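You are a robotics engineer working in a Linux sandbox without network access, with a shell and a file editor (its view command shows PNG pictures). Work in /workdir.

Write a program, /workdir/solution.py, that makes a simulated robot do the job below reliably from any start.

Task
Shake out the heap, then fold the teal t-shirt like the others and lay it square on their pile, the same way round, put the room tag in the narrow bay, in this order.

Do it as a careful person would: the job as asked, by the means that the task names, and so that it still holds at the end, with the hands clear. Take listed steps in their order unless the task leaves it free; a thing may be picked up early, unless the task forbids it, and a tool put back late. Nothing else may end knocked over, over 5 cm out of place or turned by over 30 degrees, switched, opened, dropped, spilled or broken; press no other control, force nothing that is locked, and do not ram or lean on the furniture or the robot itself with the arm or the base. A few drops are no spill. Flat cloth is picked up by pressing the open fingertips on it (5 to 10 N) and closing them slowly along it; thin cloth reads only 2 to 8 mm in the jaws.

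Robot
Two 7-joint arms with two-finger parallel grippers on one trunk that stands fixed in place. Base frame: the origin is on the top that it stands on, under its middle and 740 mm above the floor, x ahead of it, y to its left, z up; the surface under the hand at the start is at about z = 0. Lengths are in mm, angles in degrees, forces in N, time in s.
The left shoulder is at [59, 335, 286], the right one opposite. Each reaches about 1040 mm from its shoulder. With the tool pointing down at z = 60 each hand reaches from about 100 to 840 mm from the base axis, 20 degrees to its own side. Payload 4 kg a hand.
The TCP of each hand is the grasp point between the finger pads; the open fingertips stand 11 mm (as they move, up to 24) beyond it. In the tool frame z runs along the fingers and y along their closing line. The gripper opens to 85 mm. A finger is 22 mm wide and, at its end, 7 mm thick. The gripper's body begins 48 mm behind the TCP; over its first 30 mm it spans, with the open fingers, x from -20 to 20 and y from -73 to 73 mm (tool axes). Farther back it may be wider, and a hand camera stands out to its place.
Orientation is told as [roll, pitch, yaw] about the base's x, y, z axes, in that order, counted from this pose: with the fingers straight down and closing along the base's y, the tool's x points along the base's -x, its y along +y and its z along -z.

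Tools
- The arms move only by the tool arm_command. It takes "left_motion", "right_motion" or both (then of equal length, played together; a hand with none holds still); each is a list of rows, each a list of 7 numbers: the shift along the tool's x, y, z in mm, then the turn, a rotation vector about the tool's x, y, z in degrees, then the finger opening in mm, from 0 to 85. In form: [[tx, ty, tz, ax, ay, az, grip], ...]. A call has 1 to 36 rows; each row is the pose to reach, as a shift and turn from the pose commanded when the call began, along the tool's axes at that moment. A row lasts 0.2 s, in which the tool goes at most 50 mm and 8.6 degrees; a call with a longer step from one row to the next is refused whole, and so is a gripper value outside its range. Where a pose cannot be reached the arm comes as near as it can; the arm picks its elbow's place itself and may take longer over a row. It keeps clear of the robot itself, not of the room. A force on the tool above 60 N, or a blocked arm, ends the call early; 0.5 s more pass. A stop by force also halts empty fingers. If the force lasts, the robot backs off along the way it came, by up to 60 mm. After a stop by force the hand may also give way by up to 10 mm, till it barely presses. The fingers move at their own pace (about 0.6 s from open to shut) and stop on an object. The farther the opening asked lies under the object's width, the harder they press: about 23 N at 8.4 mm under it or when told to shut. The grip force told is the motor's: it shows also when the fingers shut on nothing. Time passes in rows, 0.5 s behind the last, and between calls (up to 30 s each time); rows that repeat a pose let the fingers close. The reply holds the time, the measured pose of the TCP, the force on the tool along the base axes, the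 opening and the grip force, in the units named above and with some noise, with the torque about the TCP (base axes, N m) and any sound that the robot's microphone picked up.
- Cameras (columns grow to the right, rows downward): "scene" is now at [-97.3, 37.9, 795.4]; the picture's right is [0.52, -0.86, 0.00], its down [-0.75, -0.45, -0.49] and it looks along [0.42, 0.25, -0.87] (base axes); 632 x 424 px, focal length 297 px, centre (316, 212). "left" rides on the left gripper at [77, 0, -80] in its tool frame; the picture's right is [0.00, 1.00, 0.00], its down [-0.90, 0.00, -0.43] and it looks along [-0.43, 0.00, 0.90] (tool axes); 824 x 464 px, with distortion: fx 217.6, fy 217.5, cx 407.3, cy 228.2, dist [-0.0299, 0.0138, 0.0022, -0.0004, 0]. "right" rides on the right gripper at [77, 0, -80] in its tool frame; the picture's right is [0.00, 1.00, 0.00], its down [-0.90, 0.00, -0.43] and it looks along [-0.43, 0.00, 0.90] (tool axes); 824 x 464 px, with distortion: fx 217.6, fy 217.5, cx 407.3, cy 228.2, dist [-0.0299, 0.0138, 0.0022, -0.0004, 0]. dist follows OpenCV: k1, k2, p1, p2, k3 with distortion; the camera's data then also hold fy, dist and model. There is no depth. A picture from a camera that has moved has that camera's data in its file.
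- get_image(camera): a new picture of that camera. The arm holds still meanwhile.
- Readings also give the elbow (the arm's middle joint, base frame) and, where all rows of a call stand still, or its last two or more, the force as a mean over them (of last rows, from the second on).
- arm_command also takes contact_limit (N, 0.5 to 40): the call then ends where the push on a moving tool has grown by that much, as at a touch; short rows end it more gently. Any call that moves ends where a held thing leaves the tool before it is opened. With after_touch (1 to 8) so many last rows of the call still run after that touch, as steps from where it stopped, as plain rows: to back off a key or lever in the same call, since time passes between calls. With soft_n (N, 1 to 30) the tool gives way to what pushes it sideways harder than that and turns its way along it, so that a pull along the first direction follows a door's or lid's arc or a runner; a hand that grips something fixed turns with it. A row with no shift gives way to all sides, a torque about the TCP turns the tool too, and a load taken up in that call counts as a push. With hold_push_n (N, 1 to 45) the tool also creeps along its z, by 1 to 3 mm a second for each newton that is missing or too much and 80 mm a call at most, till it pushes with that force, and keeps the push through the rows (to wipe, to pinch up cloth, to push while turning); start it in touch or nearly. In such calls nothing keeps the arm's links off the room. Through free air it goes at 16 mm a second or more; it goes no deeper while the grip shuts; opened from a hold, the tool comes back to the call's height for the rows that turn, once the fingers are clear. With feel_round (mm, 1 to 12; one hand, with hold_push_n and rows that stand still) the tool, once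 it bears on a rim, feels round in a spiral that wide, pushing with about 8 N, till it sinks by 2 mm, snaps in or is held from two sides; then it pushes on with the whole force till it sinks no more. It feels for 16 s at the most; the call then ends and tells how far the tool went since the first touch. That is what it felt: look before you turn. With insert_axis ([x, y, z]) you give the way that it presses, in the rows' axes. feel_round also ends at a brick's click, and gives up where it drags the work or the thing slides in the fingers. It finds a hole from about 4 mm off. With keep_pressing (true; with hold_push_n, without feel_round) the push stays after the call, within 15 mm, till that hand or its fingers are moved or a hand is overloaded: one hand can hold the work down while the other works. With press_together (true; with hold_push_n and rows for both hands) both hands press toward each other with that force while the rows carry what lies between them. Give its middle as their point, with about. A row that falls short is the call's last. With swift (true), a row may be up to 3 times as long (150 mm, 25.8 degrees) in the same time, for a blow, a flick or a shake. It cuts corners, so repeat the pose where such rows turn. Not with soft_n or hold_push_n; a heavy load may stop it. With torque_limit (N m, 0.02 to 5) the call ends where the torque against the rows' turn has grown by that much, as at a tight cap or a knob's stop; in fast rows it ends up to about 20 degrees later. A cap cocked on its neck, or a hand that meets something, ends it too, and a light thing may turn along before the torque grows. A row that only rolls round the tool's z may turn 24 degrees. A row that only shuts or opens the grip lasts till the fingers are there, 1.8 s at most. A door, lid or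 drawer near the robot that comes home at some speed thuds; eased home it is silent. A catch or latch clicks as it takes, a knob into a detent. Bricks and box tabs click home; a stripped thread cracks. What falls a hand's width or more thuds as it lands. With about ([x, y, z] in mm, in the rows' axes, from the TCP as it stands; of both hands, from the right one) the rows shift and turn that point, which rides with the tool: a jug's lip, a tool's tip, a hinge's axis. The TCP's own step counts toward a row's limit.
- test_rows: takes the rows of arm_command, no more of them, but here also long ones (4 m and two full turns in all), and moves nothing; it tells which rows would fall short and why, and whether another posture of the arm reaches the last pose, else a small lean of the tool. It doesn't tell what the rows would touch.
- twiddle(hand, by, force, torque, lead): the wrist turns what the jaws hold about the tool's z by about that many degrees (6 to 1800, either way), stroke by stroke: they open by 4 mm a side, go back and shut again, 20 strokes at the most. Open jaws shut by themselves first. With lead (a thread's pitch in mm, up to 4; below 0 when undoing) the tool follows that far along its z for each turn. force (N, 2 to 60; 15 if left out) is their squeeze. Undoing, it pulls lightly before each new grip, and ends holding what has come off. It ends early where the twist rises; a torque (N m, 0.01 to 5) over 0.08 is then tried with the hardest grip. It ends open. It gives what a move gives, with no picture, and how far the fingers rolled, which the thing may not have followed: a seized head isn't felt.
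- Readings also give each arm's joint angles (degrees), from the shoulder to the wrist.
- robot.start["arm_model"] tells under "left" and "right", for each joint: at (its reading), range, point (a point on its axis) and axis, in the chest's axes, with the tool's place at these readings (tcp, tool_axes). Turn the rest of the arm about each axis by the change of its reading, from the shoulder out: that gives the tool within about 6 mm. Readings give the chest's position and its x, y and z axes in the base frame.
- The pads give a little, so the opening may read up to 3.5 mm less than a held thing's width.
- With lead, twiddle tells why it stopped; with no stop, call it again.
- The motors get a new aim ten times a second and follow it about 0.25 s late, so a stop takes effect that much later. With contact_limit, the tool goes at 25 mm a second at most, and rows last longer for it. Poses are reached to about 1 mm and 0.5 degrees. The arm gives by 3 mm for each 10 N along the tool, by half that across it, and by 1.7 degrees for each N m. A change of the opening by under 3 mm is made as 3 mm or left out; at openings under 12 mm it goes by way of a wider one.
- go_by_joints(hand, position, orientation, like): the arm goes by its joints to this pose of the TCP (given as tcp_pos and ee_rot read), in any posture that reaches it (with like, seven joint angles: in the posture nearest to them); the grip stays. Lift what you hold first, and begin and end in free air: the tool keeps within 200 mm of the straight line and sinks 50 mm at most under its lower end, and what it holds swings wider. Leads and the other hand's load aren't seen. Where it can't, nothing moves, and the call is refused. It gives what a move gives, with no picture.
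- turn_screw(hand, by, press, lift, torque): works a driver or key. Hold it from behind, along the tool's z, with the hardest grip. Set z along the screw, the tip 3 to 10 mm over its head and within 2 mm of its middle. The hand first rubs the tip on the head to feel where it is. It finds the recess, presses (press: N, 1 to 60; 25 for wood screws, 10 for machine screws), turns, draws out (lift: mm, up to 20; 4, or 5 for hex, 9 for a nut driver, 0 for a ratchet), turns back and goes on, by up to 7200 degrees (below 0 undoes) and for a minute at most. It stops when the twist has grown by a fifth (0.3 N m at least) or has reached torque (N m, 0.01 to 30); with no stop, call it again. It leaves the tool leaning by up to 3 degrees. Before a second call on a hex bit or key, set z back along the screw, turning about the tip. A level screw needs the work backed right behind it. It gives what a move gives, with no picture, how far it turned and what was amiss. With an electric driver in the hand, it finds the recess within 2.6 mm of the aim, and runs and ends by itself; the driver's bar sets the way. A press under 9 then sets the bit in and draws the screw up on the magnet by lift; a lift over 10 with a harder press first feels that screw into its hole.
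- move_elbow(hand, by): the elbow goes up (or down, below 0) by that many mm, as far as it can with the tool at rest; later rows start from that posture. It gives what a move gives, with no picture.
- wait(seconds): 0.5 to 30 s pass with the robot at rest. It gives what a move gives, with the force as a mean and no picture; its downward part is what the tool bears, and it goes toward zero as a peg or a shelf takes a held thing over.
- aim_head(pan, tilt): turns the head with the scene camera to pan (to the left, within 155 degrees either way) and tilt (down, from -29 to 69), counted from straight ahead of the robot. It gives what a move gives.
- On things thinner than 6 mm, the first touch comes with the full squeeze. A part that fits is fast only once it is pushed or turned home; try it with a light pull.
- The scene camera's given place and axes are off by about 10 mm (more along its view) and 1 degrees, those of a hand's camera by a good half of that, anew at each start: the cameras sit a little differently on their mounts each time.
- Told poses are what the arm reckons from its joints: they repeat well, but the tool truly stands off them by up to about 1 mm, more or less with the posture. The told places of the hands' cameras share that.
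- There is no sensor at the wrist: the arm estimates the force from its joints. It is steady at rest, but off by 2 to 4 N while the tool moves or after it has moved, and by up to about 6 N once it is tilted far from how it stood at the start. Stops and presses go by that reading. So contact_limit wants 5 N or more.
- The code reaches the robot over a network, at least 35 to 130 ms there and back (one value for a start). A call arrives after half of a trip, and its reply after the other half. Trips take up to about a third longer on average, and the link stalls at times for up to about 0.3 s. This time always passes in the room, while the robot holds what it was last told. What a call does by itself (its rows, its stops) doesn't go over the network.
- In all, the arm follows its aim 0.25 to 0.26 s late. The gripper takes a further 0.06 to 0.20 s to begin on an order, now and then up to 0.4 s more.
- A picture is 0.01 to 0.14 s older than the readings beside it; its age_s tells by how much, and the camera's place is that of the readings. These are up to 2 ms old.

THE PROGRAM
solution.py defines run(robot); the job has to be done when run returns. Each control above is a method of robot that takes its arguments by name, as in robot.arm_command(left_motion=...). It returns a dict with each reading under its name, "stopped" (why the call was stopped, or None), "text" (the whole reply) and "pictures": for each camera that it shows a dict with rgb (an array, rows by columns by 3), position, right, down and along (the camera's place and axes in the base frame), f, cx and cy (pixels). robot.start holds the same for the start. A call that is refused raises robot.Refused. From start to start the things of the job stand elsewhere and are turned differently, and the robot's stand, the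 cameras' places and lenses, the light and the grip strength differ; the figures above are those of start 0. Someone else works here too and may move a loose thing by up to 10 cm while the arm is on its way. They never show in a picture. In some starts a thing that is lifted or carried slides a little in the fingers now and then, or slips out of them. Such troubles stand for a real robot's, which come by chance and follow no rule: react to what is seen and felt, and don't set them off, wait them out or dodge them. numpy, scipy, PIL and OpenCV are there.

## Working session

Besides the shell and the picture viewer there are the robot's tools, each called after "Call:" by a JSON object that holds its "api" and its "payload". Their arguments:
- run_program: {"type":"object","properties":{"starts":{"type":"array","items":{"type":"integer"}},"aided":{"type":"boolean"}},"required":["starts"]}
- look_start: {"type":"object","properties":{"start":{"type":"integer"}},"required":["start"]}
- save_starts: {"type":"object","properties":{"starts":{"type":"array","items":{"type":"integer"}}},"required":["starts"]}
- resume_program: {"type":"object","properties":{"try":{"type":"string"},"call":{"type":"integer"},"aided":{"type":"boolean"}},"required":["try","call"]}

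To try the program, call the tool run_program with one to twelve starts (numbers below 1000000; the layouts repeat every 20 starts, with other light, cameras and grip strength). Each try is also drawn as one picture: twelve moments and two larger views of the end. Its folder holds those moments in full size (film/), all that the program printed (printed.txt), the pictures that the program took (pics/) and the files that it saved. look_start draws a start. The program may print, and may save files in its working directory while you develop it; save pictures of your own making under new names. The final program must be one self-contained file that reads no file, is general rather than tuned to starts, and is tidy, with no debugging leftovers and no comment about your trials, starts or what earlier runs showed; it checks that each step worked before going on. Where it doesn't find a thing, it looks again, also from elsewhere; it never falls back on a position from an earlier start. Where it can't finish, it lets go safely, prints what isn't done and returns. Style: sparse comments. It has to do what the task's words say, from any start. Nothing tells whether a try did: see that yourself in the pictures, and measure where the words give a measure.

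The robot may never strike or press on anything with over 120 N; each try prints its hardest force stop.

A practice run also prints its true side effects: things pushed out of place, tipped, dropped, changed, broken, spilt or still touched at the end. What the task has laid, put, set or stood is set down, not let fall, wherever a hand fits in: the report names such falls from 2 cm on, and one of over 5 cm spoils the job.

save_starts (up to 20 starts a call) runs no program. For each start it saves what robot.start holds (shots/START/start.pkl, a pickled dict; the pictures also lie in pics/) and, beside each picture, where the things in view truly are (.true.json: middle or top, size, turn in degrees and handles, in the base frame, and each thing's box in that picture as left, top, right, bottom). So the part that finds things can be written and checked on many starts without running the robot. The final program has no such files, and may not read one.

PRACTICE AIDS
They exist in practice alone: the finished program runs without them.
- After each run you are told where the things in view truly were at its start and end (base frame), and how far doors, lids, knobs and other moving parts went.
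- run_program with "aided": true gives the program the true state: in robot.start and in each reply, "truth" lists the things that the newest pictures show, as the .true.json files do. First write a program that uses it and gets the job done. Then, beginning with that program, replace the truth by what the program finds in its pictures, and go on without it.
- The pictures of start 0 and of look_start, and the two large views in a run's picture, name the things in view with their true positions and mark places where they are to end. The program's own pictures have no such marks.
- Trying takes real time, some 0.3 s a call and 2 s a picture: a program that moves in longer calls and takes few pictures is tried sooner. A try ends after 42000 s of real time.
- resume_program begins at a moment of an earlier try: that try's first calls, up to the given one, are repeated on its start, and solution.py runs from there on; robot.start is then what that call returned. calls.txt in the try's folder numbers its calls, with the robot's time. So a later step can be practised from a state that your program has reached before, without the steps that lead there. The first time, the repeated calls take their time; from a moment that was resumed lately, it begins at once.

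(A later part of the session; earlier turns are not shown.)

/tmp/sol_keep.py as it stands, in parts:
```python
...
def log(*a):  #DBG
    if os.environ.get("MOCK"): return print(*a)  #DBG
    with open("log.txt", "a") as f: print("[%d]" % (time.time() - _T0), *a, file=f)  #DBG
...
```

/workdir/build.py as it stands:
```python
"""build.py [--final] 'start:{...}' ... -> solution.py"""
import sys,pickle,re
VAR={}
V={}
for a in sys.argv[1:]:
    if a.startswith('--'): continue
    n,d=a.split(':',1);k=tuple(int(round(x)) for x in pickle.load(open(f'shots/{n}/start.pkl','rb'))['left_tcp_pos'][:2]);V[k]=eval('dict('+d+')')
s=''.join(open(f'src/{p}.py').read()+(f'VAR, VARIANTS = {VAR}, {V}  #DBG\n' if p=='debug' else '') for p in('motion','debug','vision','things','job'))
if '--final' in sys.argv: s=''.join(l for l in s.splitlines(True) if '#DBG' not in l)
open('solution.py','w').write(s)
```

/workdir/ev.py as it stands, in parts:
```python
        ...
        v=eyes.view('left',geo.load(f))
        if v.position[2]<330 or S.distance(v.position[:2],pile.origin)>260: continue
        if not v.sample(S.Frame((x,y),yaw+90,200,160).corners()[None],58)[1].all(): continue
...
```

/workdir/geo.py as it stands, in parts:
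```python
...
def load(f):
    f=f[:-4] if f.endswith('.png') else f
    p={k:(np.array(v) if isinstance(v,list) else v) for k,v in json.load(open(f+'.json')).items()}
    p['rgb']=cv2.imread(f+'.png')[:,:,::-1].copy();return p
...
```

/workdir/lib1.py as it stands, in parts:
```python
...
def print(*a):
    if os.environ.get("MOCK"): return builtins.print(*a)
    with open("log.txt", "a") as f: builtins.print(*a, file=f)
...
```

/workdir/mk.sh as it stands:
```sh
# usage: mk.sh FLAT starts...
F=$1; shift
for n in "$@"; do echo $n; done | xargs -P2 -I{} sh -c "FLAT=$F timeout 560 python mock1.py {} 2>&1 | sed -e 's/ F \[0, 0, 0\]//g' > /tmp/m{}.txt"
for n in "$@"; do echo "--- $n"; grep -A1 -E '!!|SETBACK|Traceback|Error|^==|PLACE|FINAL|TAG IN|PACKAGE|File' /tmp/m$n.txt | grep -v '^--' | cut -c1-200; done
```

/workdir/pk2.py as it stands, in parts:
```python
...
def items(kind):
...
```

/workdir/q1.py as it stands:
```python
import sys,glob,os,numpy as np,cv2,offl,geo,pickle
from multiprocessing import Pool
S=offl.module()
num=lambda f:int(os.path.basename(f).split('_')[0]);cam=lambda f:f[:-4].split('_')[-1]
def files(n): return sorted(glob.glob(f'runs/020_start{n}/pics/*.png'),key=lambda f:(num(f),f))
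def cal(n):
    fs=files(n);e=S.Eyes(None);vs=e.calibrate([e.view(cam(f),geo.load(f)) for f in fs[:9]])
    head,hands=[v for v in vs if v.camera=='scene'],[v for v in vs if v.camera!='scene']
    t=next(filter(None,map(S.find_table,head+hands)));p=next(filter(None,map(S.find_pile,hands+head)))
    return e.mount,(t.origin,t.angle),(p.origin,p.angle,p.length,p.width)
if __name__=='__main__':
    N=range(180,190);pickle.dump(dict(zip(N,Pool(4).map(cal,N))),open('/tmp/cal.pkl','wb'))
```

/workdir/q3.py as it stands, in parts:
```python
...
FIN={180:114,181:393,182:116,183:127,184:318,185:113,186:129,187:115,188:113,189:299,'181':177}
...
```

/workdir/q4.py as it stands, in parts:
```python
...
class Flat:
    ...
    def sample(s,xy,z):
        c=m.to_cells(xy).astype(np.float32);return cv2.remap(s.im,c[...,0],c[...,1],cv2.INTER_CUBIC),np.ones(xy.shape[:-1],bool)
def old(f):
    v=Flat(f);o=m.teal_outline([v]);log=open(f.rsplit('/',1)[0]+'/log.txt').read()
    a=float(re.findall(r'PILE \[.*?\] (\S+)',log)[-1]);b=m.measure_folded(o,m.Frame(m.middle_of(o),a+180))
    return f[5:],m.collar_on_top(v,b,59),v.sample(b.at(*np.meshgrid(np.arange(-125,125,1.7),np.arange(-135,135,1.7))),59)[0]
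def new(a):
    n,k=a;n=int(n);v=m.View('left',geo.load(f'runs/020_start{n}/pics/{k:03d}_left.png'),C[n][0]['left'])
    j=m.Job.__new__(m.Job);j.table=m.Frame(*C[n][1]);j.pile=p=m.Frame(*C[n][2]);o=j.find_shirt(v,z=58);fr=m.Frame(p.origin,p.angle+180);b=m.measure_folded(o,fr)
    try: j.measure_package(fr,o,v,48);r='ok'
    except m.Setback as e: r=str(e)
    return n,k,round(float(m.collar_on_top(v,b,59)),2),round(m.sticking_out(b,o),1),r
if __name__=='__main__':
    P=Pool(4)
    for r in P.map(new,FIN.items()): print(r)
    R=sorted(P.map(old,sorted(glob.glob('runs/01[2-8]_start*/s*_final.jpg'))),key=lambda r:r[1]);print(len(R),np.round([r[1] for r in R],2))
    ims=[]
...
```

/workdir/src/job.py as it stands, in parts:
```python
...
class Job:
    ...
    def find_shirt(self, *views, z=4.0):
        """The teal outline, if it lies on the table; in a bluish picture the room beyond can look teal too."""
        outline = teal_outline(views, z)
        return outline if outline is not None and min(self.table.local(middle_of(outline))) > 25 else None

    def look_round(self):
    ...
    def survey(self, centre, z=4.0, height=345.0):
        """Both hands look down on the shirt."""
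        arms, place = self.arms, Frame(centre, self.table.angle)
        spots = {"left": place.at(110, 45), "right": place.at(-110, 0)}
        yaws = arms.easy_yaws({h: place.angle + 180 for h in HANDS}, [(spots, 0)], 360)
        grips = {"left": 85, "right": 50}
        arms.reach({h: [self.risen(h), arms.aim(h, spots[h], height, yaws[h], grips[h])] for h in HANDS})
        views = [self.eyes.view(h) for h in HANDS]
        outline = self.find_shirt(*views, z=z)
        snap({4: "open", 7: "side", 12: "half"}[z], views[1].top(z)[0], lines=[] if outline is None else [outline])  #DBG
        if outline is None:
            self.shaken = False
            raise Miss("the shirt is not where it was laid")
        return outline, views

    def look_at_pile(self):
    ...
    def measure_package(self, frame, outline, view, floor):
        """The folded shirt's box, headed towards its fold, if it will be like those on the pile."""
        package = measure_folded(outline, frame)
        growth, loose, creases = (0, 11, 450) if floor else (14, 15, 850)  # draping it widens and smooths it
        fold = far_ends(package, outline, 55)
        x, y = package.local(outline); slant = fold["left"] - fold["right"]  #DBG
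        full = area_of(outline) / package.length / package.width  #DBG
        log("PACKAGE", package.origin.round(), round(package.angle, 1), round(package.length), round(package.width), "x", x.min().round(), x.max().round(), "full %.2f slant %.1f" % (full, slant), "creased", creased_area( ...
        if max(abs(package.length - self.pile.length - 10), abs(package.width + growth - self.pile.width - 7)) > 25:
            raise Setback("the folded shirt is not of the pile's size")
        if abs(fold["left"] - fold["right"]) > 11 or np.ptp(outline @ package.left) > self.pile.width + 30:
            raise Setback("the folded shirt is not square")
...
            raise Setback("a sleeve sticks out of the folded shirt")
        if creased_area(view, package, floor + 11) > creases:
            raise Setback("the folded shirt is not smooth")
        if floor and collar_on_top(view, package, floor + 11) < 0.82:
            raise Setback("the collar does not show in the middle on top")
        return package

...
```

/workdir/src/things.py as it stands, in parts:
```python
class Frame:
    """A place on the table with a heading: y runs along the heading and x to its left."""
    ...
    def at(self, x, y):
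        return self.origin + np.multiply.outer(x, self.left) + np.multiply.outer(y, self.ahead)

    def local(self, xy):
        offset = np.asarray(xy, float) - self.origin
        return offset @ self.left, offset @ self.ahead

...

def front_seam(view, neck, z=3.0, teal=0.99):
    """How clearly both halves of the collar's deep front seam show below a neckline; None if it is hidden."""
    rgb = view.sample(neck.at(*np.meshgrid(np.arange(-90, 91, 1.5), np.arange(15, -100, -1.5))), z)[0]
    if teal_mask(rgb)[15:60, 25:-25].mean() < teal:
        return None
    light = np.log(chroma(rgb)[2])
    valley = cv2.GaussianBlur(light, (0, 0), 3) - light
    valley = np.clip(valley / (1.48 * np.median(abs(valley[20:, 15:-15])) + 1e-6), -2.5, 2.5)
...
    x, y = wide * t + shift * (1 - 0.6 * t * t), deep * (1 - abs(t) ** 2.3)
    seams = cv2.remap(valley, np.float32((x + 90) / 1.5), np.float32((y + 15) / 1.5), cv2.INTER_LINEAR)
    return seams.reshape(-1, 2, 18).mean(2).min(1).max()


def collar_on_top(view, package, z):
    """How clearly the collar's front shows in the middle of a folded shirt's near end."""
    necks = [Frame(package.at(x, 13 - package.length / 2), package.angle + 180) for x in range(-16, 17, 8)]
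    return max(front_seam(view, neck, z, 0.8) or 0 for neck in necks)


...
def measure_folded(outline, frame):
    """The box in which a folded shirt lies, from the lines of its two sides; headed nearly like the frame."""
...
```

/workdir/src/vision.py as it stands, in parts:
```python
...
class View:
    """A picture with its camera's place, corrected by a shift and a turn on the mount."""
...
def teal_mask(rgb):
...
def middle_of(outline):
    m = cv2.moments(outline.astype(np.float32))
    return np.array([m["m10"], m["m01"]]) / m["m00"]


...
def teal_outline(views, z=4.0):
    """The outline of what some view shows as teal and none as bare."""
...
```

View /workdir/view/b.png

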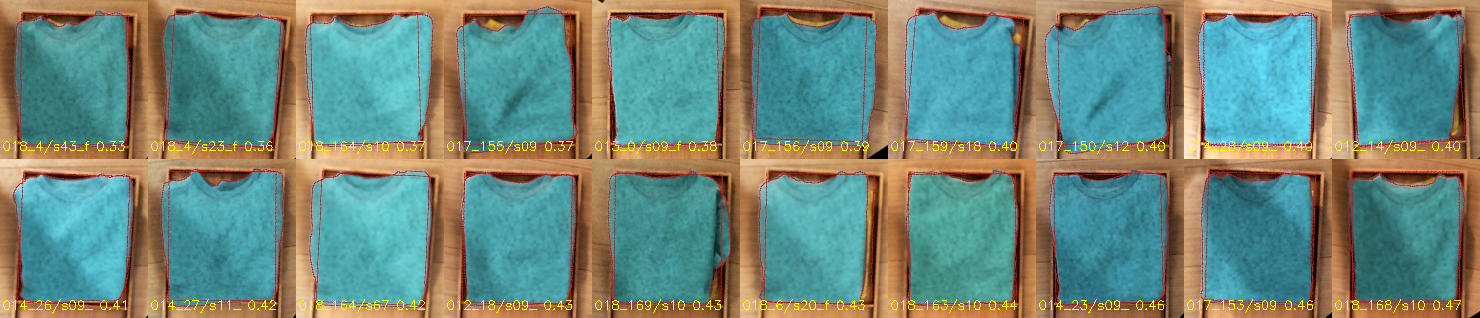

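```bash
cd /workdir && head -12 pk2.py; ls -la /tmp/*.pkl *.pkl 2>/dev/null; cat > q5.py <<'E'
from q4 import *
def prof(v,b,z):
    out=[]
    for dy in (18,13,8,3,-2,-7):
        out.append(max(m.front_seam(v,m.Frame(b.at(x,dy-b.length/2),b.angle+180),z,0.0) for x in range(-16,17,8)))
    return out,m.teal_mask(v.sample(m.Frame(b.at(0,13-b.length/2),b.angle+180).at(*np.meshgrid(np.arange(-90,91,1.5),np.arange(15,-100,-1.5))),z)[0])[15:60,25:-25].mean()
def old(f):
    v=Flat(f);o=m.teal_outline([v]);log=open(f.rsplit('/',1)[0]+'/log.txt').read()
    a=float(re.findall(r'PILE \[.*?\] (\S+)',log)[-1]);b=m.measure_folded(o,m.Frame(m.middle_of(o),a+180))
    return f[5:].replace('start','')[:11],round(b.length),*prof(v,b,59)
def new(a):
    n,k=a;n=int(n);v=m.View('left',geo.load(f'runs/020_start{n}/pics/{k:03d}_left.png'),C[n][0]['left'])
    p=m.Frame(*C[n][2]);o=m.teal_outline([v],58);b=m.measure_folded(o,m.Frame(p.origin,p.angle+180))
    return '%d:%d'%(n,k),round(b.length),*prof(v,b,59)
if __name__=='__main__':
    P=Pool(4)
    for r in P.map(new,FIN.items())+P.map(old,sorted(glob.glob('runs/01[2-8]_start*/s*_final.jpg'))): print('%-12s'%r[0],r[1],' '.join('%.2f'%x for x in r[2]),'teal %.2f'%r[3])
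E
python q5.py
```

```text
import pickle,numpy as np,cv2,offl,geo,sys,os
S=offl.module('exp/solution_015.py')
D=pickle.load(open('/tmp/pk.pkl','rb'))
def items(kind):
    for d,(_,mount,pile,out) in sorted(D.items()):
        last=-99
        for k,fs,o in out:
            n=int(os.path.basename(fs[0]).split('_')[0])
            if k!=kind: continue
            if kind=='table' and n-last<20: continue
            last=n
            vs=[S.View(f[:-4].split('_')[-1],geo.load(f),mount[f[:-4].split('_')[-1]]) for f in fs]
-rw-r--r-- 1 agent agent    4913 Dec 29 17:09 /tmp/cal.pkl
-rw-r--r-- 1 agent agent  506159 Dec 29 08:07 /tmp/open.pkl
-rw-r--r-- 1 agent agent  742470 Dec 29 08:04 /tmp/pk.pkl
-rw-r--r-- 1 agent agent  757744 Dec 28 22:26 /tmp/states.pkl
-rw-r--r-- 1 agent agent  226271 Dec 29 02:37 /tmp/strips.pkl
-rw-r--r-- 1 agent agent 8691079 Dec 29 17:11 /tmp/sv.pkl
-rw-r--r-- 1 agent agent 1147649 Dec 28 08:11 /tmp/tagv.pkl
-rw-r--r-- 1 agent agent 9736196 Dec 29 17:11 /tmp/val.pkl
180:114      220 0.53 1.20 1.16 1.16 0.98 0.77 teal 1.00
181:393      231 0.42 1.17 1.47 1.45 1.20 0.77 teal 1.00
182:116      222 1.01 1.51 1.49 1.50 1.19 0.75 teal 1.00
183:127      219 1.38 1.75 1.65 1.58 1.38 1.04 teal 1.00
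184:318      222 0.80 1.46 1.38 1.31 1.15 0.89 teal 1.00
185:113      221 0.50 1.49 1.52 1.36 1.24 0.89 teal 0.98
186:129      224 0.63 1.43 1.57 1.49 1.41 1.01 teal 1.00
187:115      224 1.33 1.24 1.66 1.58 1.30 1.24 teal 1.00
188:113      217 0.95 1.38 1.41 1.25 1.16 0.92 teal 1.00
189:299      217 0.65 0.62 0.61 0.56 0.50 0.46 teal 1.00
181:177      249 0.45 0.38 0.27 0.58 0.52 0.40 teal 0.93
012_13/s10_  216 0.56 0.92 1.61 1.40 1.30 1.23 teal 0.99
012_14/s09_  219 0.44 0.40 0.73 1.51 1.47 1.38 teal 1.00
012_18/s09_  216 0.43 0.43 0.38 0.75 0.86 0.68 teal 1.00
012_4/s09_f  225 0.42 1.31 1.63 1.55 1.33 0.92 teal 1.00
012_4/s28_f  226 0.32 0.47 1.29 1.24 0.98 0.77 teal 1.00
012_5/s09_f  239 0.81 1.47 1.43 1.44 1.32 1.26 teal 0.99
012_5/s10_f  235 0.39 0.58 1.51 1.49 1.40 1.15 teal 1.00
012_6/s09_f  222 0.86 1.14 1.12 1.07 0.93 0.71 teal 0.98
012_7/s09_f  211 0.58 0.63 1.17 1.56 1.40 1.16 teal 1.00
012_8/s10_f  214 0.45 1.25 1.36 1.23 0.80 0.66 teal 0.98
012_9/s12_f  216 0.49 0.48 0.47 0.74 1.18 0.87 teal 1.00
013_0/s09_f  219 0.53 0.38 0.50 1.67 1.52 1.46 teal 1.00
013_10/s11_  216 0.45 0.48 0.82 1.51 1.36 1.13 teal 1.00
013_11/s09_  214 1.07 1.07 1.08 1.04 0.96 0.87 teal 0.97
013_13/s09_  216 0.57 0.57 1.57 1.60 1.53 1.54 teal 1.00
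013_15/s09_  216 0.60 0.60 1.14 1.23 1.12 1.01 teal 1.00
013_16/s10_  215 0.50 0.95 1.13 1.09 1.01 0.91 teal 1.00
013_7/s13_f  227 0.44 1.09 1.03 0.93 1.62 1.23 teal 1.00
014_21/s09_  221 0.52 1.36 1.64 1.47 1.31 1.04 teal 0.97
014_22/s10_  216 0.49 0.64 0.68 0.60 1.16 0.85 teal 1.00
014_23/s09_  219 0.48 0.46 0.55 1.54 1.52 1.49 teal 1.00
014_24/s09_  232 0.37 0.47 1.15 1.16 1.14 0.92 teal 1.00
014_25/s09_  216 0.38 1.11 1.50 1.46 1.36 1.05 teal 1.00
014_26/s09_  212 0.47 0.41 0.43 0.99 0.99 0.73 teal 1.00
014_27/s11_  225 0.46 0.42 0.81 1.34 1.27 1.13 teal 1.00
014_28/s09_  218 0.41 0.40 0.48 1.36 1.27 1.15 teal 1.00
014_37/s10_  221 0.53 0.47 1.22 1.15 1.00 0.75 teal 1.00
016_148/s13  221 0.48 0.47 0.32 0.29 0.25 1.26 teal 0.88
017_150/s12  245 0.41 0.40 0.31 0.31 0.33 0.29 teal 0.96
017_151/s09  219 0.38 0.48 1.25 1.24 1.11 1.05 teal 0.99
017_152/s13  228 0.48 0.51 1.49 1.54 0.96 1.36 teal 1.00
017_153/s09  216 0.47 0.46 1.28 1.53 1.40 1.40 teal 1.00
017_154/s10  221 0.41 0.62 1.29 1.33 1.23 0.92 teal 0.97
017_155/s09  242 0.30 0.37 0.31 0.24 0.29 0.29 teal 0.87
017_156/s09  218 0.38 0.39 1.37 1.55 1.54 1.22 teal 1.00
017_157/s19  213 0.51 0.54 0.71 1.08 0.96 0.86 teal 1.00
017_158/s11  216 0.50 1.04 1.40 1.40 1.17 0.99 teal 1.00
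017_159/s18  222 0.53 0.40 1.35 1.73 1.63 1.27 teal 0.97
018_160/s09  228 0.63 0.56 0.75 1.23 1.15 1.06 teal 1.00
018_161/s09  223 0.56 0.54 0.73 0.63 0.53 0.52 teal 0.92
018_162/s09  216 0.56 0.54 0.82 1.32 1.22 1.08 teal 1.00
018_163/s10  218 0.45 0.44 0.36 0.49 1.12 1.04 teal 1.00
018_164/s10  218 0.44 0.37 0.67 0.98 0.85 0.70 teal 1.00
018_164/s29  217 0.89 0.92 0.92 0.77 0.72 0.62 teal 1.00
018_164/s67  225 0.49 0.42 0.63 1.09 0.93 0.73 teal 1.00
018_165/s24  214 0.44 0.82 1.30 1.24 1.28 0.97 teal 1.00
018_166/s09  218 0.46 0.48 1.39 1.63 1.57 1.29 teal 1.00
018_167/s10  217 0.49 0.53 0.64 1.44 1.45 1.25 teal 1.00
018_168/s10  208 0.39 0.47 0.98 1.41 1.32 1.05 teal 1.00
018_169/s10  216 0.46 0.43 0.46 1.40 1.45 1.36 teal 1.00
018_4/s23_f  223 0.35 0.36 0.53 1.30 1.15 0.88 teal 1.00
018_4/s43_f  216 0.39 0.33 0.20 0.92 0.99 0.86 teal 1.00
018_6/s20_f  216 0.45 0.43 0.86 1.54 1.44 1.26 teal 1.00
```

```bash
cd /workdir && python - <<'E'
def edit(p,*prs):
    s=open(p).read()
    for a,b in prs:
        assert s.count(a)==1,(s.count(a),a)
        s=s.replace(a,b)
    open(p,'w').write(s)
edit('src/things.py',
('z=3.0, teal=0.99','z=3.0, least_teal=0.99'),('.mean() < teal:','.mean() < least_teal:'),
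('''    necks = [Frame(package.at(x, 13 - package.length / 2), package.angle + 180) for x in range(-16, 17, 8)]
    return max(front_seam(view, neck, z, 0.8) or 0 for neck in necks)
''','''    places = [package.at(x, y - package.length / 2) for x in range(-16, 17, 8) for y in (-7, -2, 3, 8)]
    return max(front_seam(view, Frame(place, package.angle + 180), z, 0) for place in places)
'''))
edit('src/job.py',
('''        return outline if outline is not None and min(self.table.local(middle_of(outline))) > 25 else None
''','''        if outline is None:
            return None
        x, y = self.table.local(middle_of(outline))
        return outline if x > 25 and y > -150 else None
'''),
('floor + 11) < 0.82','floor + 11) < 0.8'))
E
python build.py --final && python q4.py && cat > q6.py <<'E'
from q4 import *
def one(n):
    fs=files(n);j=m.Job.__new__(m.Job);j.table=m.Frame(*C[n][1]);r=[]
    for f in fs:
        v=m.View(cam(f),geo.load(f),C[n][0][cam(f)]);a=m.teal_outline([v]);b=j.find_shirt(v)
        if a is not None and b is None: r.append((num(f),cam(f),np.round(j.table.local(m.middle_of(a))).tolist(),round(cv2.contourArea(a.astype(np.float32)))))
    first=[j.find_shirt(m.View(cam(f),geo.load(f),C[n][0][cam(f)])) for f in fs[:9]]
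    return n,r,[None if o is None else m.middle_of(o).round().tolist() for o in first]
if __name__=='__main__':
    for r in Pool(4).map(one,range(180,190)): print(r)
E
python q6.py
```

```text
(180, 114, 1.16, np.float64(12.7), 'a sleeve sticks out of the folded shirt')
(181, 393, 1.47, np.float64(5.3), 'ok')
(182, 116, 1.5, np.float64(4.7), 'the folded shirt is not square')
(183, 127, 1.65, np.float64(5.2), 'ok')
(184, 318, 1.38, np.float64(5.9), 'ok')
(185, 113, 1.52, np.float64(4.7), 'ok')
(186, 129, 1.57, np.float64(4.2), 'ok')
(187, 115, 1.66, np.float64(3.6), 'ok')
(188, 113, 1.41, np.float64(8.0), 'ok')
(189, 299, 0.61, np.float64(7.7), 'the collar does not show in the middle on top')
(181, 177, 0.58, np.float64(9.9), 'the folded shirt is not square')
53 [0.31 0.33 0.73 0.86 0.92 0.98 0.99 0.99 1.08 1.08 1.09 1.12 1.12 1.13
 1.16 1.16 1.18 1.22 1.23 1.23 1.25 1.26 1.29 1.3  1.3  1.32 1.33 1.34
 1.36 1.36 1.4  1.41 1.44 1.45 1.45 1.5  1.51 1.51 1.51 1.53 1.54 1.54
 1.54 1.55 1.56 1.6  1.61 1.62 1.63 1.63 1.64 1.67 1.73]
(180, [], [[430.0, 699.0], [457.0, 682.0], None, None, None, [406.0, 705.0], None, [423.0, 744.0], [409.0, 767.0]])
(181, [], [[508.0, 704.0], [546.0, 688.0], [546.0, 677.0], None, None, [469.0, 684.0], None, [510.0, 750.0], [463.0, 740.0]])
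(182, [(2, 'left', [-595.0, 442.0], 15449)], [[486.0, 682.0], [500.0, 723.0], [504.0, 681.0], None, None, [455.0, 674.0], None, [487.0, 737.0], None])
(183, [], [[524.0, 644.0], [531.0, 667.0], [540.0, 649.0], None, None, [496.0, 648.0], None, [523.0, 683.0], [448.0, 648.0]])
(184, [], [[563.0, 654.0], [577.0, 694.0], [567.0, 646.0], None, None, [520.0, 628.0], None, [556.0, 679.0], [571.0, 781.0]])
(185, [], [[473.0, 672.0], [487.0, 706.0], [497.0, 661.0], None, None, [445.0, 668.0], None, [471.0, 714.0], [547.0, 796.0]])
(186, [], [[546.0, 605.0], [566.0, 652.0], [555.0, 616.0], [528.0, 546.0], None, [510.0, 600.0], None, [549.0, 638.0], None])
(187, [], [[544.0, 613.0], [558.0, 662.0], [555.0, 630.0], [543.0, 557.0], None, [515.0, 620.0], None, [545.0, 657.0], [582.0, 797.0]])
(188, [], [[571.0, 628.0], [592.0, 689.0], [583.0, 645.0], None, None, [527.0, 625.0], None, [566.0, 677.0], [579.0, 816.0]])
(189, [], [[475.0, 698.0], [486.0, 715.0], [505.0, 692.0], None, None, [443.0, 694.0], None, [470.0, 747.0], None])
```

```bash
cd /workdir && python build.py && timeout 500 sh mk.sh 1 9 3 | cut -c1-150 | grep -v MOVE | tail -30; python build.py --final
```

```text
(no output)
```

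```bash
cd /workdir && sleep 45; pkill -f mock1.py; sleep 2; for n in 9 3; do echo "-- $n"; wc -l /tmp/m$n.txt; grep -E 'SETBACK|Traceback|Error|^==|FINAL|TAG IN|PACKAGE|File' /tmp/m$n.txt | cut -c1-140 | tail -12; done; python build.py --final; rm -rf exp/src_021; cp -r src exp/src_021; grep -c DBG solution.py; awk 'length>120' solution.py; python -c "import ast;ast.parse(open('solution.py').read())"; diff runs/020_start180/solution.py solution.py
```

```text
-- 9
757 /tmp/m9.txt
PACKAGE [259.  21.] 45.8 233 152 x -79.0 81.0 full 0.96 slant 0.7 creased 18.0
PACKAGE [624. 394.] 674.8 234 197 x -113.0 113.0 full 0.91 slant -3.9 creased 31.5
SETBACK the folded shirt is not square
SETBACK the shirt does not unfold
-- 3
729 /tmp/m3.txt
PACKAGE [265. -39.] 43.2 237 155 x -83.0 83.0 full 0.94 slant -6.7 creased 0.0
PACKAGE [650. 346.] 668.7 239 209 x -115.0 115.0 full 0.88 slant -0.8 creased 18.0
SETBACK the folded shirt is not square
SETBACK the shirt does not unfold
0
459c459
<     return outline_of(cv2.morphologyEx((teal & ~bare).astype(np.uint8), cv2.MORPH_OPEN, disc(3)), 3000)
---
>     return outline_of(cv2.morphologyEx((teal & ~bare).astype(np.uint8), cv2.MORPH_OPEN, disc(3)), 6000)
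601,604d600
< def find_shirt(view):
<     return teal_outline([view])
< 
< 
659,662c655,658
< def front_seam(view, neck):
<     """How clearly the deep seam of the collar's front shows below a neckline; None if it is hidden."""
<     rgb = view.sample(neck.at(*np.meshgrid(np.arange(-90, 91, 1.5), np.arange(15, -100, -1.5))), 3.0)[0]
<     if teal_mask(rgb)[15:60, 25:-25].mean() < 0.99:
---
> def front_seam(view, neck, z=3.0, least_teal=0.99):
>     """How clearly both halves of the collar's deep front seam show below a neckline; None if it is hidden."""
>     rgb = view.sample(neck.at(*np.meshgrid(np.arange(-90, 91, 1.5), np.arange(15, -100, -1.5))), z)[0]
>     if teal_mask(rgb)[15:60, 25:-25].mean() < least_teal:
667,668c663,664
<     shift, wide, deep = (g.reshape(-1, 1) for g in np.mgrid[-8:9:2, 52:65:3, 42:61:2])
<     t = np.linspace(-0.85, 0.85, 35)
---
>     shift, wide, deep = (g.reshape(-1, 1) for g in np.mgrid[-8:9:2, 43:65:3, 40:81:2])
>     t = np.linspace(-0.85, 0.85, 36)
670c666,673
<     return cv2.remap(valley, np.float32((x + 90) / 1.5), np.float32((y + 15) / 1.5), cv2.INTER_LINEAR).mean(1).max()
---
>     seams = cv2.remap(valley, np.float32((x + 90) / 1.5), np.float32((y + 15) / 1.5), cv2.INTER_LINEAR)
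>     return seams.reshape(-1, 2, 18).mean(2).min(1).max()
> 
> 
> def collar_on_top(view, package, z):
>     """How clearly the collar's front shows in the middle of a folded shirt's near end."""
>     places = [package.at(x, y - package.length / 2) for x in range(-16, 17, 8) for y in (-7, -2, 3, 8)]
>     return max(front_seam(view, Frame(place, package.angle + 180), z, 0) for place in places)
835a839,846
>     def find_shirt(self, *views, z=4.0):
>         """The teal outline, if it lies on the table; in a bluish picture the room beyond can look teal too."""
>         outline = teal_outline(views, z)
>         if outline is None:
>             return None
>         x, y = self.table.local(middle_of(outline))
>         return outline if x > 25 and y > -150 else None
> 
845c856
<         self.heap = middle_of(self.seek("teal shirt", find_shirt, hands + head))
---
>         self.heap = middle_of(self.seek("teal shirt", self.find_shirt, hands + head))
868c879
<         outline = teal_outline(views, z)
---
>         outline = self.find_shirt(*views, z=z)
978c989
<         outline = find_shirt(view)
---
>         outline = self.find_shirt(view)
980c991
<             self.heap = middle_of(self.seek("teal shirt", find_shirt))
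---
>             self.heap = middle_of(self.seek("teal shirt", self.find_shirt))
1010c1021
<             outline = find_shirt(view)
---
>             outline = self.find_shirt(view)
1052,1053c1063,1064
<         if self.back_up is None or max(seams) > 1.2 or clear and max(seams) < 0.75:
<             self.back_up = max(seams) < 0.92
---
>         if self.back_up is None or max(seams) > 1.0 or clear and max(seams) < 0.7:
>             self.back_up = max(seams) < 0.82
1156c1167
<         growth, creases = (0, 450) if floor else (14, 850)  # drawing it onto the pile widens and smooths it
---
>         growth, loose, creases = (0, 11, 450) if floor else (14, 15, 850)  # draping it widens and smooths it
1162c1173
<         if sticking_out(package, outline) > 15:
---
>         if sticking_out(package, outline) > loose:
1165a1177,1178
>         if floor and collar_on_top(view, package, floor + 11) < 0.8:
>             raise Setback("the collar does not show in the middle on top")
1225c1238
<             self.heap = pile.origin
---
>             self.heap, self.shaken = pile.origin, False
1228c1241
<             outline = teal_outline(views, PILE_TOP + 10)
---
>             outline = self.find_shirt(*views, z=PILE_TOP + 10)
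1337c1350
<             except (Setback, self.robot.Refused) as setback:
---
>             except (Setback, self.robot.Refused, ValueError) as setback:
```

Call:
{"api": "run_program", "payload": {"starts": [190,191,192,193,194,195,196,197,198,199], "aided": false}}

```text
start 190: the program ran to its end; ended at 221 s after 107 calls; force stops 0; side effects: none; picture: runs/021_start190/film.png
truly, at the start (base frame, mm): teal t-shirt middle [480.0, 705.0, 32.0], its own corners (two of the hem, then the upper outer ends) [[422.0, 651.0, 1.0], [472.0, 703.0, 1.0], [581.0, 660.0, 1.0], [389.0, 729.0, 1.0]], the middle of its top edge [559.0, 741.0, 5.0], 21% lying open; room tag middle [142.0, -180.0, 9.0], turned 33.0 degrees; narrow bay top [694.0, 290.0, 6.0], turned 47.0 degrees; red tape gun middle [303.0, 791.0, 29.0], turned 45.0 degrees; folded yellow t-shirt middle [584.0, 397.0, 37.0], turned 47.0 degrees; folded red t-shirt middle [575.0, 401.0, 16.0], turned 46.0 degrees; washing tray middle [602.0, 377.0, 9.0], turned 47.0 degrees
truly, at the end (base frame, mm): teal t-shirt middle [590.0, 390.0, 62.0], its own corners (two of the hem, then the upper outer ends) [[503.0, 431.0, 64.0], [533.0, 471.0, 59.0], [651.0, 423.0, 64.0], [580.0, 352.0, 56.0]], the middle of its top edge [509.0, 448.0, 62.0], 27% lying open; room tag middle [678.0, 273.0, 15.0], turned 46.0 degrees; narrow bay top [694.0, 290.0, 6.0], turned 47.0 degrees; folded yellow t-shirt middle [584.0, 397.0, 37.0], turned 47.0 degrees; folded red t-shirt middle [575.0, 401.0, 16.0], turned 46.0 degrees; washing tray middle [602.0, 377.0, 9.0], turned 47.0 degrees

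start 191: the program ran to its end; ended at 255 s after 119 calls; force stops 0; side effects: none; picture: runs/021_start191/film.png
truly, at the start (base frame, mm): teal t-shirt middle [509.0, 675.0, 32.0], its own corners (two of the hem, then the upper outer ends) [[458.0, 614.0, 1.0], [502.0, 673.0, 1.0], [615.0, 644.0, 1.0], [415.0, 688.0, 1.0]], the middle of its top edge [583.0, 721.0, 5.0], 21% lying open; room tag middle [185.0, -243.0, 9.0], turned 27.0 degrees; narrow bay top [768.0, 278.0, 6.0], turned 58.0 degrees; folded yellow t-shirt middle [639.0, 360.0, 37.0], turned 59.0 degrees; folded red t-shirt middle [627.0, 359.0, 16.0], turned 58.0 degrees; red tape gun middle [338.0, 756.0, 29.0], turned 45.0 degrees; washing tray middle [660.0, 344.0, 9.0], turned 58.0 degrees
truly, at the end (base frame, mm): teal t-shirt middle [650.0, 357.0, 63.0], its own corners (two of the hem, then the upper outer ends) [[577.0, 368.0, 57.0], [601.0, 427.0, 60.0], [650.0, 365.0, 53.0], [627.0, 398.0, 78.0]], the middle of its top edge [560.0, 403.0, 49.0], 28% lying open; room tag middle [756.0, 257.0, 15.0], turned 59.0 degrees; narrow bay top [768.0, 278.0, 6.0], turned 58.0 degrees; folded yellow t-shirt middle [639.0, 360.0, 37.0], turned 59.0 degrees; folded red t-shirt middle [627.0, 359.0, 16.0], turned 58.0 degrees; washing tray middle [660.0, 344.0, 9.0], turned 58.0 degrees

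start 192: the program ran to its end; ended at 278 s after 138 calls; force stops 0; side effects: none; picture: runs/021_start192/film.png
truly, at the start (base frame, mm): teal t-shirt middle [532.0, 620.0, 32.0], its own corners (two of the hem, then the upper outer ends) [[475.0, 565.0, 1.0], [525.0, 618.0, 1.0], [634.0, 577.0, 1.0], [440.0, 643.0, 1.0]], the middle of its top edge [611.0, 657.0, 5.0], 21% lying open; room tag middle [220.0, -271.0, 9.0], turned 58.0 degrees; narrow bay top [753.0, 193.0, 6.0], turned 35.0 degrees; red tape gun middle [373.0, 720.0, 29.0], turned 45.0 degrees; folded yellow t-shirt middle [667.0, 320.0, 37.0], turned 36.0 degrees; folded red t-shirt middle [666.0, 329.0, 16.0], turned 34.0 degrees; washing tray middle [680.0, 297.0, 9.0], turned 35.0 degrees
truly, at the end (base frame, mm): teal t-shirt middle [676.0, 307.0, 63.0], its own corners (two of the hem, then the upper outer ends) [[595.0, 353.0, 58.0], [639.0, 383.0, 63.0], [692.0, 301.0, 55.0], [661.0, 343.0, 71.0]], the middle of its top edge [620.0, 390.0, 52.0], 25% lying open; room tag middle [732.0, 180.0, 15.0], turned 35.0 degrees; narrow bay top [753.0, 193.0, 6.0], turned 35.0 degrees; folded yellow t-shirt middle [667.0, 320.0, 37.0], turned 36.0 degrees; folded red t-shirt middle [667.0, 329.0, 16.0], turned 34.0 degrees; washing tray middle [680.0, 297.0, 9.0], turned 35.0 degrees

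start 193: the program ran to its end; ended at 744 s after 331 calls; force stops 0; side effects: none; picture: runs/021_start193/film.png
truly, at the start (base frame, mm): teal t-shirt middle [459.0, 553.0, 32.0], its own corners (two of the hem, then the upper outer ends) [[407.0, 493.0, 1.0], [452.0, 551.0, 1.0], [564.0, 519.0, 1.0], [366.0, 568.0, 1.0]], the middle of its top edge [534.0, 597.0, 5.0], 21% lying open; room tag middle [161.0, -336.0, 9.0], turned 43.0 degrees; narrow bay top [675.0, 133.0, 6.0], turned 36.0 degrees; red tape gun middle [303.0, 650.0, 29.0], turned 45.0 degrees; folded yellow t-shirt middle [587.0, 258.0, 37.0], turned 37.0 degrees; folded red t-shirt middle [587.0, 267.0, 16.0], turned 35.0 degrees; washing tray middle [601.0, 235.0, 9.0], turned 36.0 degrees
truly, at the end (base frame, mm): teal t-shirt middle [597.0, 261.0, 61.0], its own corners (two of the hem, then the upper outer ends) [[524.0, 307.0, 66.0], [558.0, 352.0, 57.0], [589.0, 284.0, 64.0], [570.0, 287.0, 61.0]], the middle of its top edge [540.0, 344.0, 50.0], 28% lying open; room tag middle [665.0, 126.0, 15.0], turned 38.0 degrees; narrow bay top [683.0, 143.0, 6.0], turned 38.0 degrees; folded yellow t-shirt middle [591.0, 264.0, 37.0], turned 38.0 degrees; folded red t-shirt middle [589.0, 273.0, 16.0], turned 37.0 degrees; washing tray middle [605.0, 243.0, 9.0], turned 38.0 degrees

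start 194: the program ran to its end; ended at 668 s after 306 calls; force stops 0; side effects: none; picture: runs/021_start194/film.png
truly, at the start (base frame, mm): teal t-shirt middle [472.0, 527.0, 32.0], its own corners (two of the hem, then the upper outer ends) [[428.0, 461.0, 1.0], [465.0, 524.0, 1.0], [581.0, 507.0, 1.0], [378.0, 530.0, 1.0]], the middle of its top edge [541.0, 580.0, 5.0], 20% lying open; room tag middle [161.0, -325.0, 9.0], turned 39.0 degrees; narrow bay top [690.0, 161.0, 6.0], turned 51.0 degrees; folded yellow t-shirt middle [572.0, 258.0, 37.0], turned 52.0 degrees; folded red t-shirt middle [560.0, 260.0, 16.0], turned 51.0 degrees; red tape gun middle [303.0, 650.0, 29.0], turned 45.0 degrees; washing tray middle [591.0, 240.0, 9.0], turned 51.0 degrees
truly, at the end (base frame, mm): teal t-shirt middle [574.0, 257.0, 62.0], its own corners (two of the hem, then the upper outer ends) [[520.0, 304.0, 63.0], [533.0, 337.0, 57.0], [597.0, 307.0, 64.0], [545.0, 285.0, 62.0]], the middle of its top edge [498.0, 334.0, 49.0], 28% lying open; room tag middle [675.0, 142.0, 15.0], turned 51.0 degrees; narrow bay top [689.0, 162.0, 6.0], turned 51.0 degrees; folded yellow t-shirt middle [562.0, 265.0, 37.0], turned 53.0 degrees; folded red t-shirt middle [550.0, 265.0, 16.0], turned 52.0 degrees; washing tray middle [591.0, 242.0, 9.0], turned 51.0 degrees

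start 195: the program ran to its end; ended at 574 s after 254 calls; force stops 0; side effects: none; picture: runs/021_start195/film.png
truly, at the start (base frame, mm): teal t-shirt middle [464.0, 656.0, 32.0], its own corners (two of the hem, then the upper outer ends) [[411.0, 597.0, 1.0], [457.0, 654.0, 1.0], [569.0, 620.0, 1.0], [371.0, 672.0, 1.0]], the middle of its top edge [540.0, 699.0, 5.0], 21% lying open; room tag middle [143.0, -198.0, 9.0], turned 42.0 degrees; narrow bay top [714.0, 287.0, 6.0], turned 51.0 degrees; folded yellow t-shirt middle [596.0, 385.0, 37.0], turned 52.0 degrees; folded red t-shirt middle [585.0, 387.0, 16.0], turned 50.0 degrees; washing tray middle [615.0, 367.0, 9.0], turned 51.0 degrees; red tape gun middle [303.0, 791.0, 29.0], turned 45.0 degrees
truly, at the end (base frame, mm): teal t-shirt middle [605.0, 380.0, 62.0], its own corners (two of the hem, then the upper outer ends) [[532.0, 410.0, 55.0], [559.0, 455.0, 65.0], [618.0, 408.0, 57.0], [570.0, 375.0, 61.0]], the middle of its top edge [528.0, 449.0, 49.0], 26% lying open; room tag middle [699.0, 268.0, 15.0], turned 52.0 degrees; narrow bay top [714.0, 287.0, 6.0], turned 51.0 degrees; folded yellow t-shirt middle [596.0, 385.0, 37.0], turned 52.0 degrees; folded red t-shirt middle [585.0, 387.0, 16.0], turned 50.0 degrees; washing tray middle [615.0, 367.0, 9.0], turned 51.0 degrees

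start 196: the program ran to its end; ended at 227 s after 108 calls; force stops 0; side effects: none; picture: runs/021_start196/film.png
truly, at the start (base frame, mm): teal t-shirt middle [534.0, 619.0, 32.0], its own corners (two of the hem, then the upper outer ends) [[485.0, 557.0, 1.0], [527.0, 617.0, 1.0], [641.0, 591.0, 1.0], [440.0, 629.0, 1.0]], the middle of its top edge [606.0, 667.0, 5.0], 20% lying open; room tag middle [220.0, -255.0, 9.0], turned 29.0 degrees; narrow bay top [788.0, 236.0, 6.0], turned 54.0 degrees; red tape gun middle [373.0, 720.0, 29.0], turned 45.0 degrees; date stamp middle [85.0, 792.0, 58.0], turned -45.0 degrees
truly, at the end (base frame, mm): teal t-shirt middle [675.0, 319.0, 62.0], its own corners (two of the hem, then the upper outer ends) [[612.0, 337.0, 57.0], [620.0, 388.0, 58.0], [664.0, 388.0, 59.0], [609.0, 255.0, 58.0]], the middle of its top edge [588.0, 379.0, 49.0], 27% lying open; room tag middle [776.0, 217.0, 15.0], turned 54.0 degrees; narrow bay top [788.0, 236.0, 6.0], turned 54.0 degrees; folded yellow t-shirt middle [666.0, 329.0, 37.0], turned 54.0 degrees; folded red t-shirt middle [654.0, 329.0, 16.0], turned 53.0 degrees; washing tray middle [686.0, 311.0, 9.0], turned 54.0 degrees

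start 197: the program ran to its end; ended at 309 s after 139 calls; force stops 0; side effects: none; picture: runs/021_start197/film.png
truly, at the start (base frame, mm): teal t-shirt middle [495.0, 696.0, 32.0], its own corners (two of the hem, then the upper outer ends) [[437.0, 643.0, 1.0], [488.0, 695.0, 1.0], [596.0, 651.0, 1.0], [404.0, 722.0, 1.0]], the middle of its top edge [575.0, 732.0, 5.0], 21% lying open; room tag middle [156.0, -178.0, 9.0], turned 61.0 degrees; narrow bay top [713.0, 292.0, 6.0], turned 49.0 degrees; folded yellow t-shirt middle [600.0, 395.0, 37.0], turned 49.0 degrees; folded red t-shirt middle [590.0, 398.0, 16.0], turned 48.0 degrees; washing tray middle [618.0, 376.0, 9.0], turned 49.0 degrees
truly, at the end (base frame, mm): teal t-shirt middle [606.0, 386.0, 62.0], its own corners (two of the hem, then the upper outer ends) [[524.0, 412.0, 64.0], [576.0, 456.0, 68.0], [609.0, 419.0, 56.0], [587.0, 396.0, 67.0]], the middle of its top edge [530.0, 444.0, 50.0], 27% lying open; room tag middle [696.0, 272.0, 15.0], turned 49.0 degrees; narrow bay top [713.0, 292.0, 6.0], turned 49.0 degrees; folded yellow t-shirt middle [600.0, 395.0, 37.0], turned 49.0 degrees; folded red t-shirt middle [590.0, 398.0, 16.0], turned 48.0 degrees; washing tray middle [618.0, 376.0, 9.0], turned 49.0 degrees

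start 198: the program ran to its end; ended at 575 s after 263 calls; force stops 0; side effects: none; picture: runs/021_start198/film.png
truly, at the start (base frame, mm): teal t-shirt middle [520.0, 657.0, 32.0], its own corners (two of the hem, then the upper outer ends) [[467.0, 598.0, 1.0], [513.0, 654.0, 1.0], [625.0, 621.0, 1.0], [427.0, 673.0, 1.0]], the middle of its top edge [596.0, 699.0, 5.0], 20% lying open; room tag middle [168.0, -237.0, 9.0], turned 64.0 degrees; narrow bay top [757.0, 273.0, 6.0], turned 52.0 degrees; red tape gun middle [338.0, 756.0, 29.0], turned 45.0 degrees; folded yellow t-shirt middle [637.0, 369.0, 37.0], turned 53.0 degrees; folded red t-shirt middle [625.0, 370.0, 16.0], turned 51.0 degrees
truly, at the end (base frame, mm): teal t-shirt middle [645.0, 362.0, 62.0], its own corners (two of the hem, then the upper outer ends) [[578.0, 384.0, 63.0], [605.0, 436.0, 56.0], [663.0, 390.0, 57.0], [588.0, 364.0, 57.0]], the middle of its top edge [558.0, 425.0, 49.0], 28% lying open; room tag middle [743.0, 253.0, 15.0], turned 52.0 degrees; narrow bay top [757.0, 273.0, 6.0], turned 52.0 degrees; folded yellow t-shirt middle [637.0, 369.0, 37.0], turned 53.0 degrees; folded red t-shirt middle [626.0, 370.0, 16.0], turned 51.0 degrees; washing tray middle [657.0, 351.0, 9.0], turned 52.0 degrees

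start 199: the program ran to its end; ended at 245 s after 116 calls; force stops 0; side effects: none; picture: runs/021_start199/film.png
truly, at the start (base frame, mm): teal t-shirt middle [471.0, 701.0, 32.0], its own corners (two of the hem, then the upper outer ends) [[419.0, 641.0, 1.0], [464.0, 699.0, 1.0], [576.0, 667.0, 1.0], [378.0, 715.0, 1.0]], the middle of its top edge [546.0, 745.0, 5.0], 20% lying open; room tag middle [128.0, -195.0, 9.0], turned 31.0 degrees; narrow bay top [681.0, 290.0, 6.0], turned 46.0 degrees; folded yellow t-shirt middle [572.0, 397.0, 37.0], turned 47.0 degrees; folded red t-shirt middle [564.0, 402.0, 16.0], turned 46.0 degrees; washing tray middle [589.0, 377.0, 9.0], turned 46.0 degrees
truly, at the end (base frame, mm): teal t-shirt middle [583.0, 385.0, 63.0], its own corners (two of the hem, then the upper outer ends) [[504.0, 420.0, 56.0], [574.0, 455.0, 57.0], [607.0, 417.0, 70.0], [549.0, 375.0, 60.0]], the middle of its top edge [507.0, 452.0, 49.0], 27% lying open; room tag middle [663.0, 271.0, 15.0], turned 46.0 degrees; narrow bay top [681.0, 290.0, 6.0], turned 46.0 degrees; folded yellow t-shirt middle [572.0, 397.0, 37.0], turned 47.0 degrees; folded red t-shirt middle [564.0, 402.0, 16.0], turned 46.0 degrees; washing tray middle [589.0, 377.0, 9.0], turned 46.0 degrees
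```

```bash
cd /workdir && cat runs/021_start*/printed.txt; sed -i 's/pile.origin)>260/pile.origin)>330/' ev.py && python ev.py 021 190:584,397,47 191:639,360,59 192:667,320,36 193:591,264,38 194:562,265,53 195:596,385,52 196:666,329,54 197:600,395,49 198:637,369,53 199:572,397,47 2>&1 | grep -v -E '^(CALIB|FIT)'; python - <<'E'
import numpy as np,glob,os
T={190:((509,448),(584,397,47),(678,273,46),(694,290,47)),191:((560,403),(639,360,59),(756,257,59),(768,278,58)),192:((620,390),(667,320,36),(732,180,35),(753,193,35)),
193:((540,344),(591,264,38),(665,126,38),(683,143,38)),194:((498,334),(562,265,53),(675,142,51),(689,162,51)),195:((528,449),(596,385,52),(699,268,52),(714,287,51)),
196:((588,379),(666,329,54),(776,217,54),(788,236,54)),197:((530,444),(600,395,49),(696,272,49),(713,292,49)),198:((558,425),(637,369,53),(743,253,52),(757,273,52)),199:((507,452),(572,397,47),(663,271,46),(681,290,46))}
def loc(p,f):
    a=np.radians(f[2]);d=np.subtract(p[:2],f[:2]);return round(d@[np.cos(a),np.sin(a)]),round(d@[-np.sin(a),np.cos(a)])
for n,(c,p,t,b) in T.items():
    fs=sorted(os.path.basename(f) for f in glob.glob(f'runs/021_start{n}/pics/*.png'))
    print(n,'neck',loc(c,p),'tag',loc(t,b),'head pictures after the start:',sum('scene' in f for f in fs)-1,'|',' '.join(f[:5] for f in fs[-12:]))
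E
```

```text
190 114_left.png size 221 x 207 edges [17  1 -7 -1] turn 4.5 sticks out 6
191 127_left.png size 230 x 202 edges [6 7 1 0] turn 2.3 sticks out 2
192 127_left.png size 218 x 185 edges [ -1  -3 -11   0] turn -0.7 sticks out 3
193 348_left.png size 222 x 204 edges [ 1 15 -3 -4] turn -1.1 sticks out 8
194 321_left.png size 226 x 198 edges [  2   7 -10   7] turn -2.1 sticks out 4
195 279_left.png size 223 x 189 edges [-4  4 -5 -1] turn -0.5 sticks out 2
196 114_left.png size 229 x 186 edges [-2 -1 -7  7] turn 0.7 sticks out 2
197 149_left.png size 220 x 194 edges [ 8 -3 -7 -2] turn 0.8 sticks out 4
198 287_left.png size 232 x 189 edges [-2  2  2  1] turn 0.4 sticks out 2
199 123_left.png size 228 x 189 edges [ 0  0 -9  7] turn 0.7 sticks out 3
190 neck (-14, 90) tag (-23, 0) head pictures after the start: 1 | 077_r 085_l 087_r 095_l 096_r 100_l 107_l 114_l 118_l 119_s 122_l 133_l
191 neck (-4, 90) tag (-24, -1) head pictures after the start: 1 | 089_r 098_l 099_r 107_l 108_r 112_l 120_l 127_l 131_l 132_s 135_l 146_l
192 neck (3, 84) tag (-25, 1) head pictures after the start: 2 | 106_l 107_r 111_l 120_l 127_l 130_l 131_s 134_l 152_l 153_s 156_l 167_l
193 neck (9, 94) tag (-25, -2) head pictures after the start: 1 | 322_r 329_l 330_r 335_l 342_l 348_l 351_l 352_s 354_l 356_l 366_l 376_l
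194 neck (17, 93) tag (-24, -2) head pictures after the start: 1 | 292_r 301_l 302_r 307_l 315_l 321_l 324_l 325_s 327_l 329_l 339_l 350_l
195 neck (9, 93) tag (-24, 0) head pictures after the start: 1 | 243_r 251_l 252_r 260_l 261_r 265_l 272_l 279_l 282_l 283_s 286_l 296_l
196 neck (-5, 92) tag (-22, -1) head pictures after the start: 1 | 074_r 083_l 084_r 093_l 094_r 099_l 107_l 114_l 118_l 119_s 122_l 133_l
197 neck (-9, 85) tag (-26, 0) head pictures after the start: 1 | 113_r 121_l 122_r 130_l 131_r 135_l 142_l 149_l 153_l 154_s 157_l 168_l
198 neck (-3, 97) tag (-24, -1) head pictures after the start: 1 | 252_r 259_l 260_r 269_l 270_r 273_l 281_l 287_l 290_l 291_s 294_l 304_l
199 neck (-4, 85) tag (-26, 0) head pictures after the start: 1 | 085_r 093_l 094_r 104_l 105_r 109_l 116_l 123_l 127_l 128_s 131_l 142_l
```

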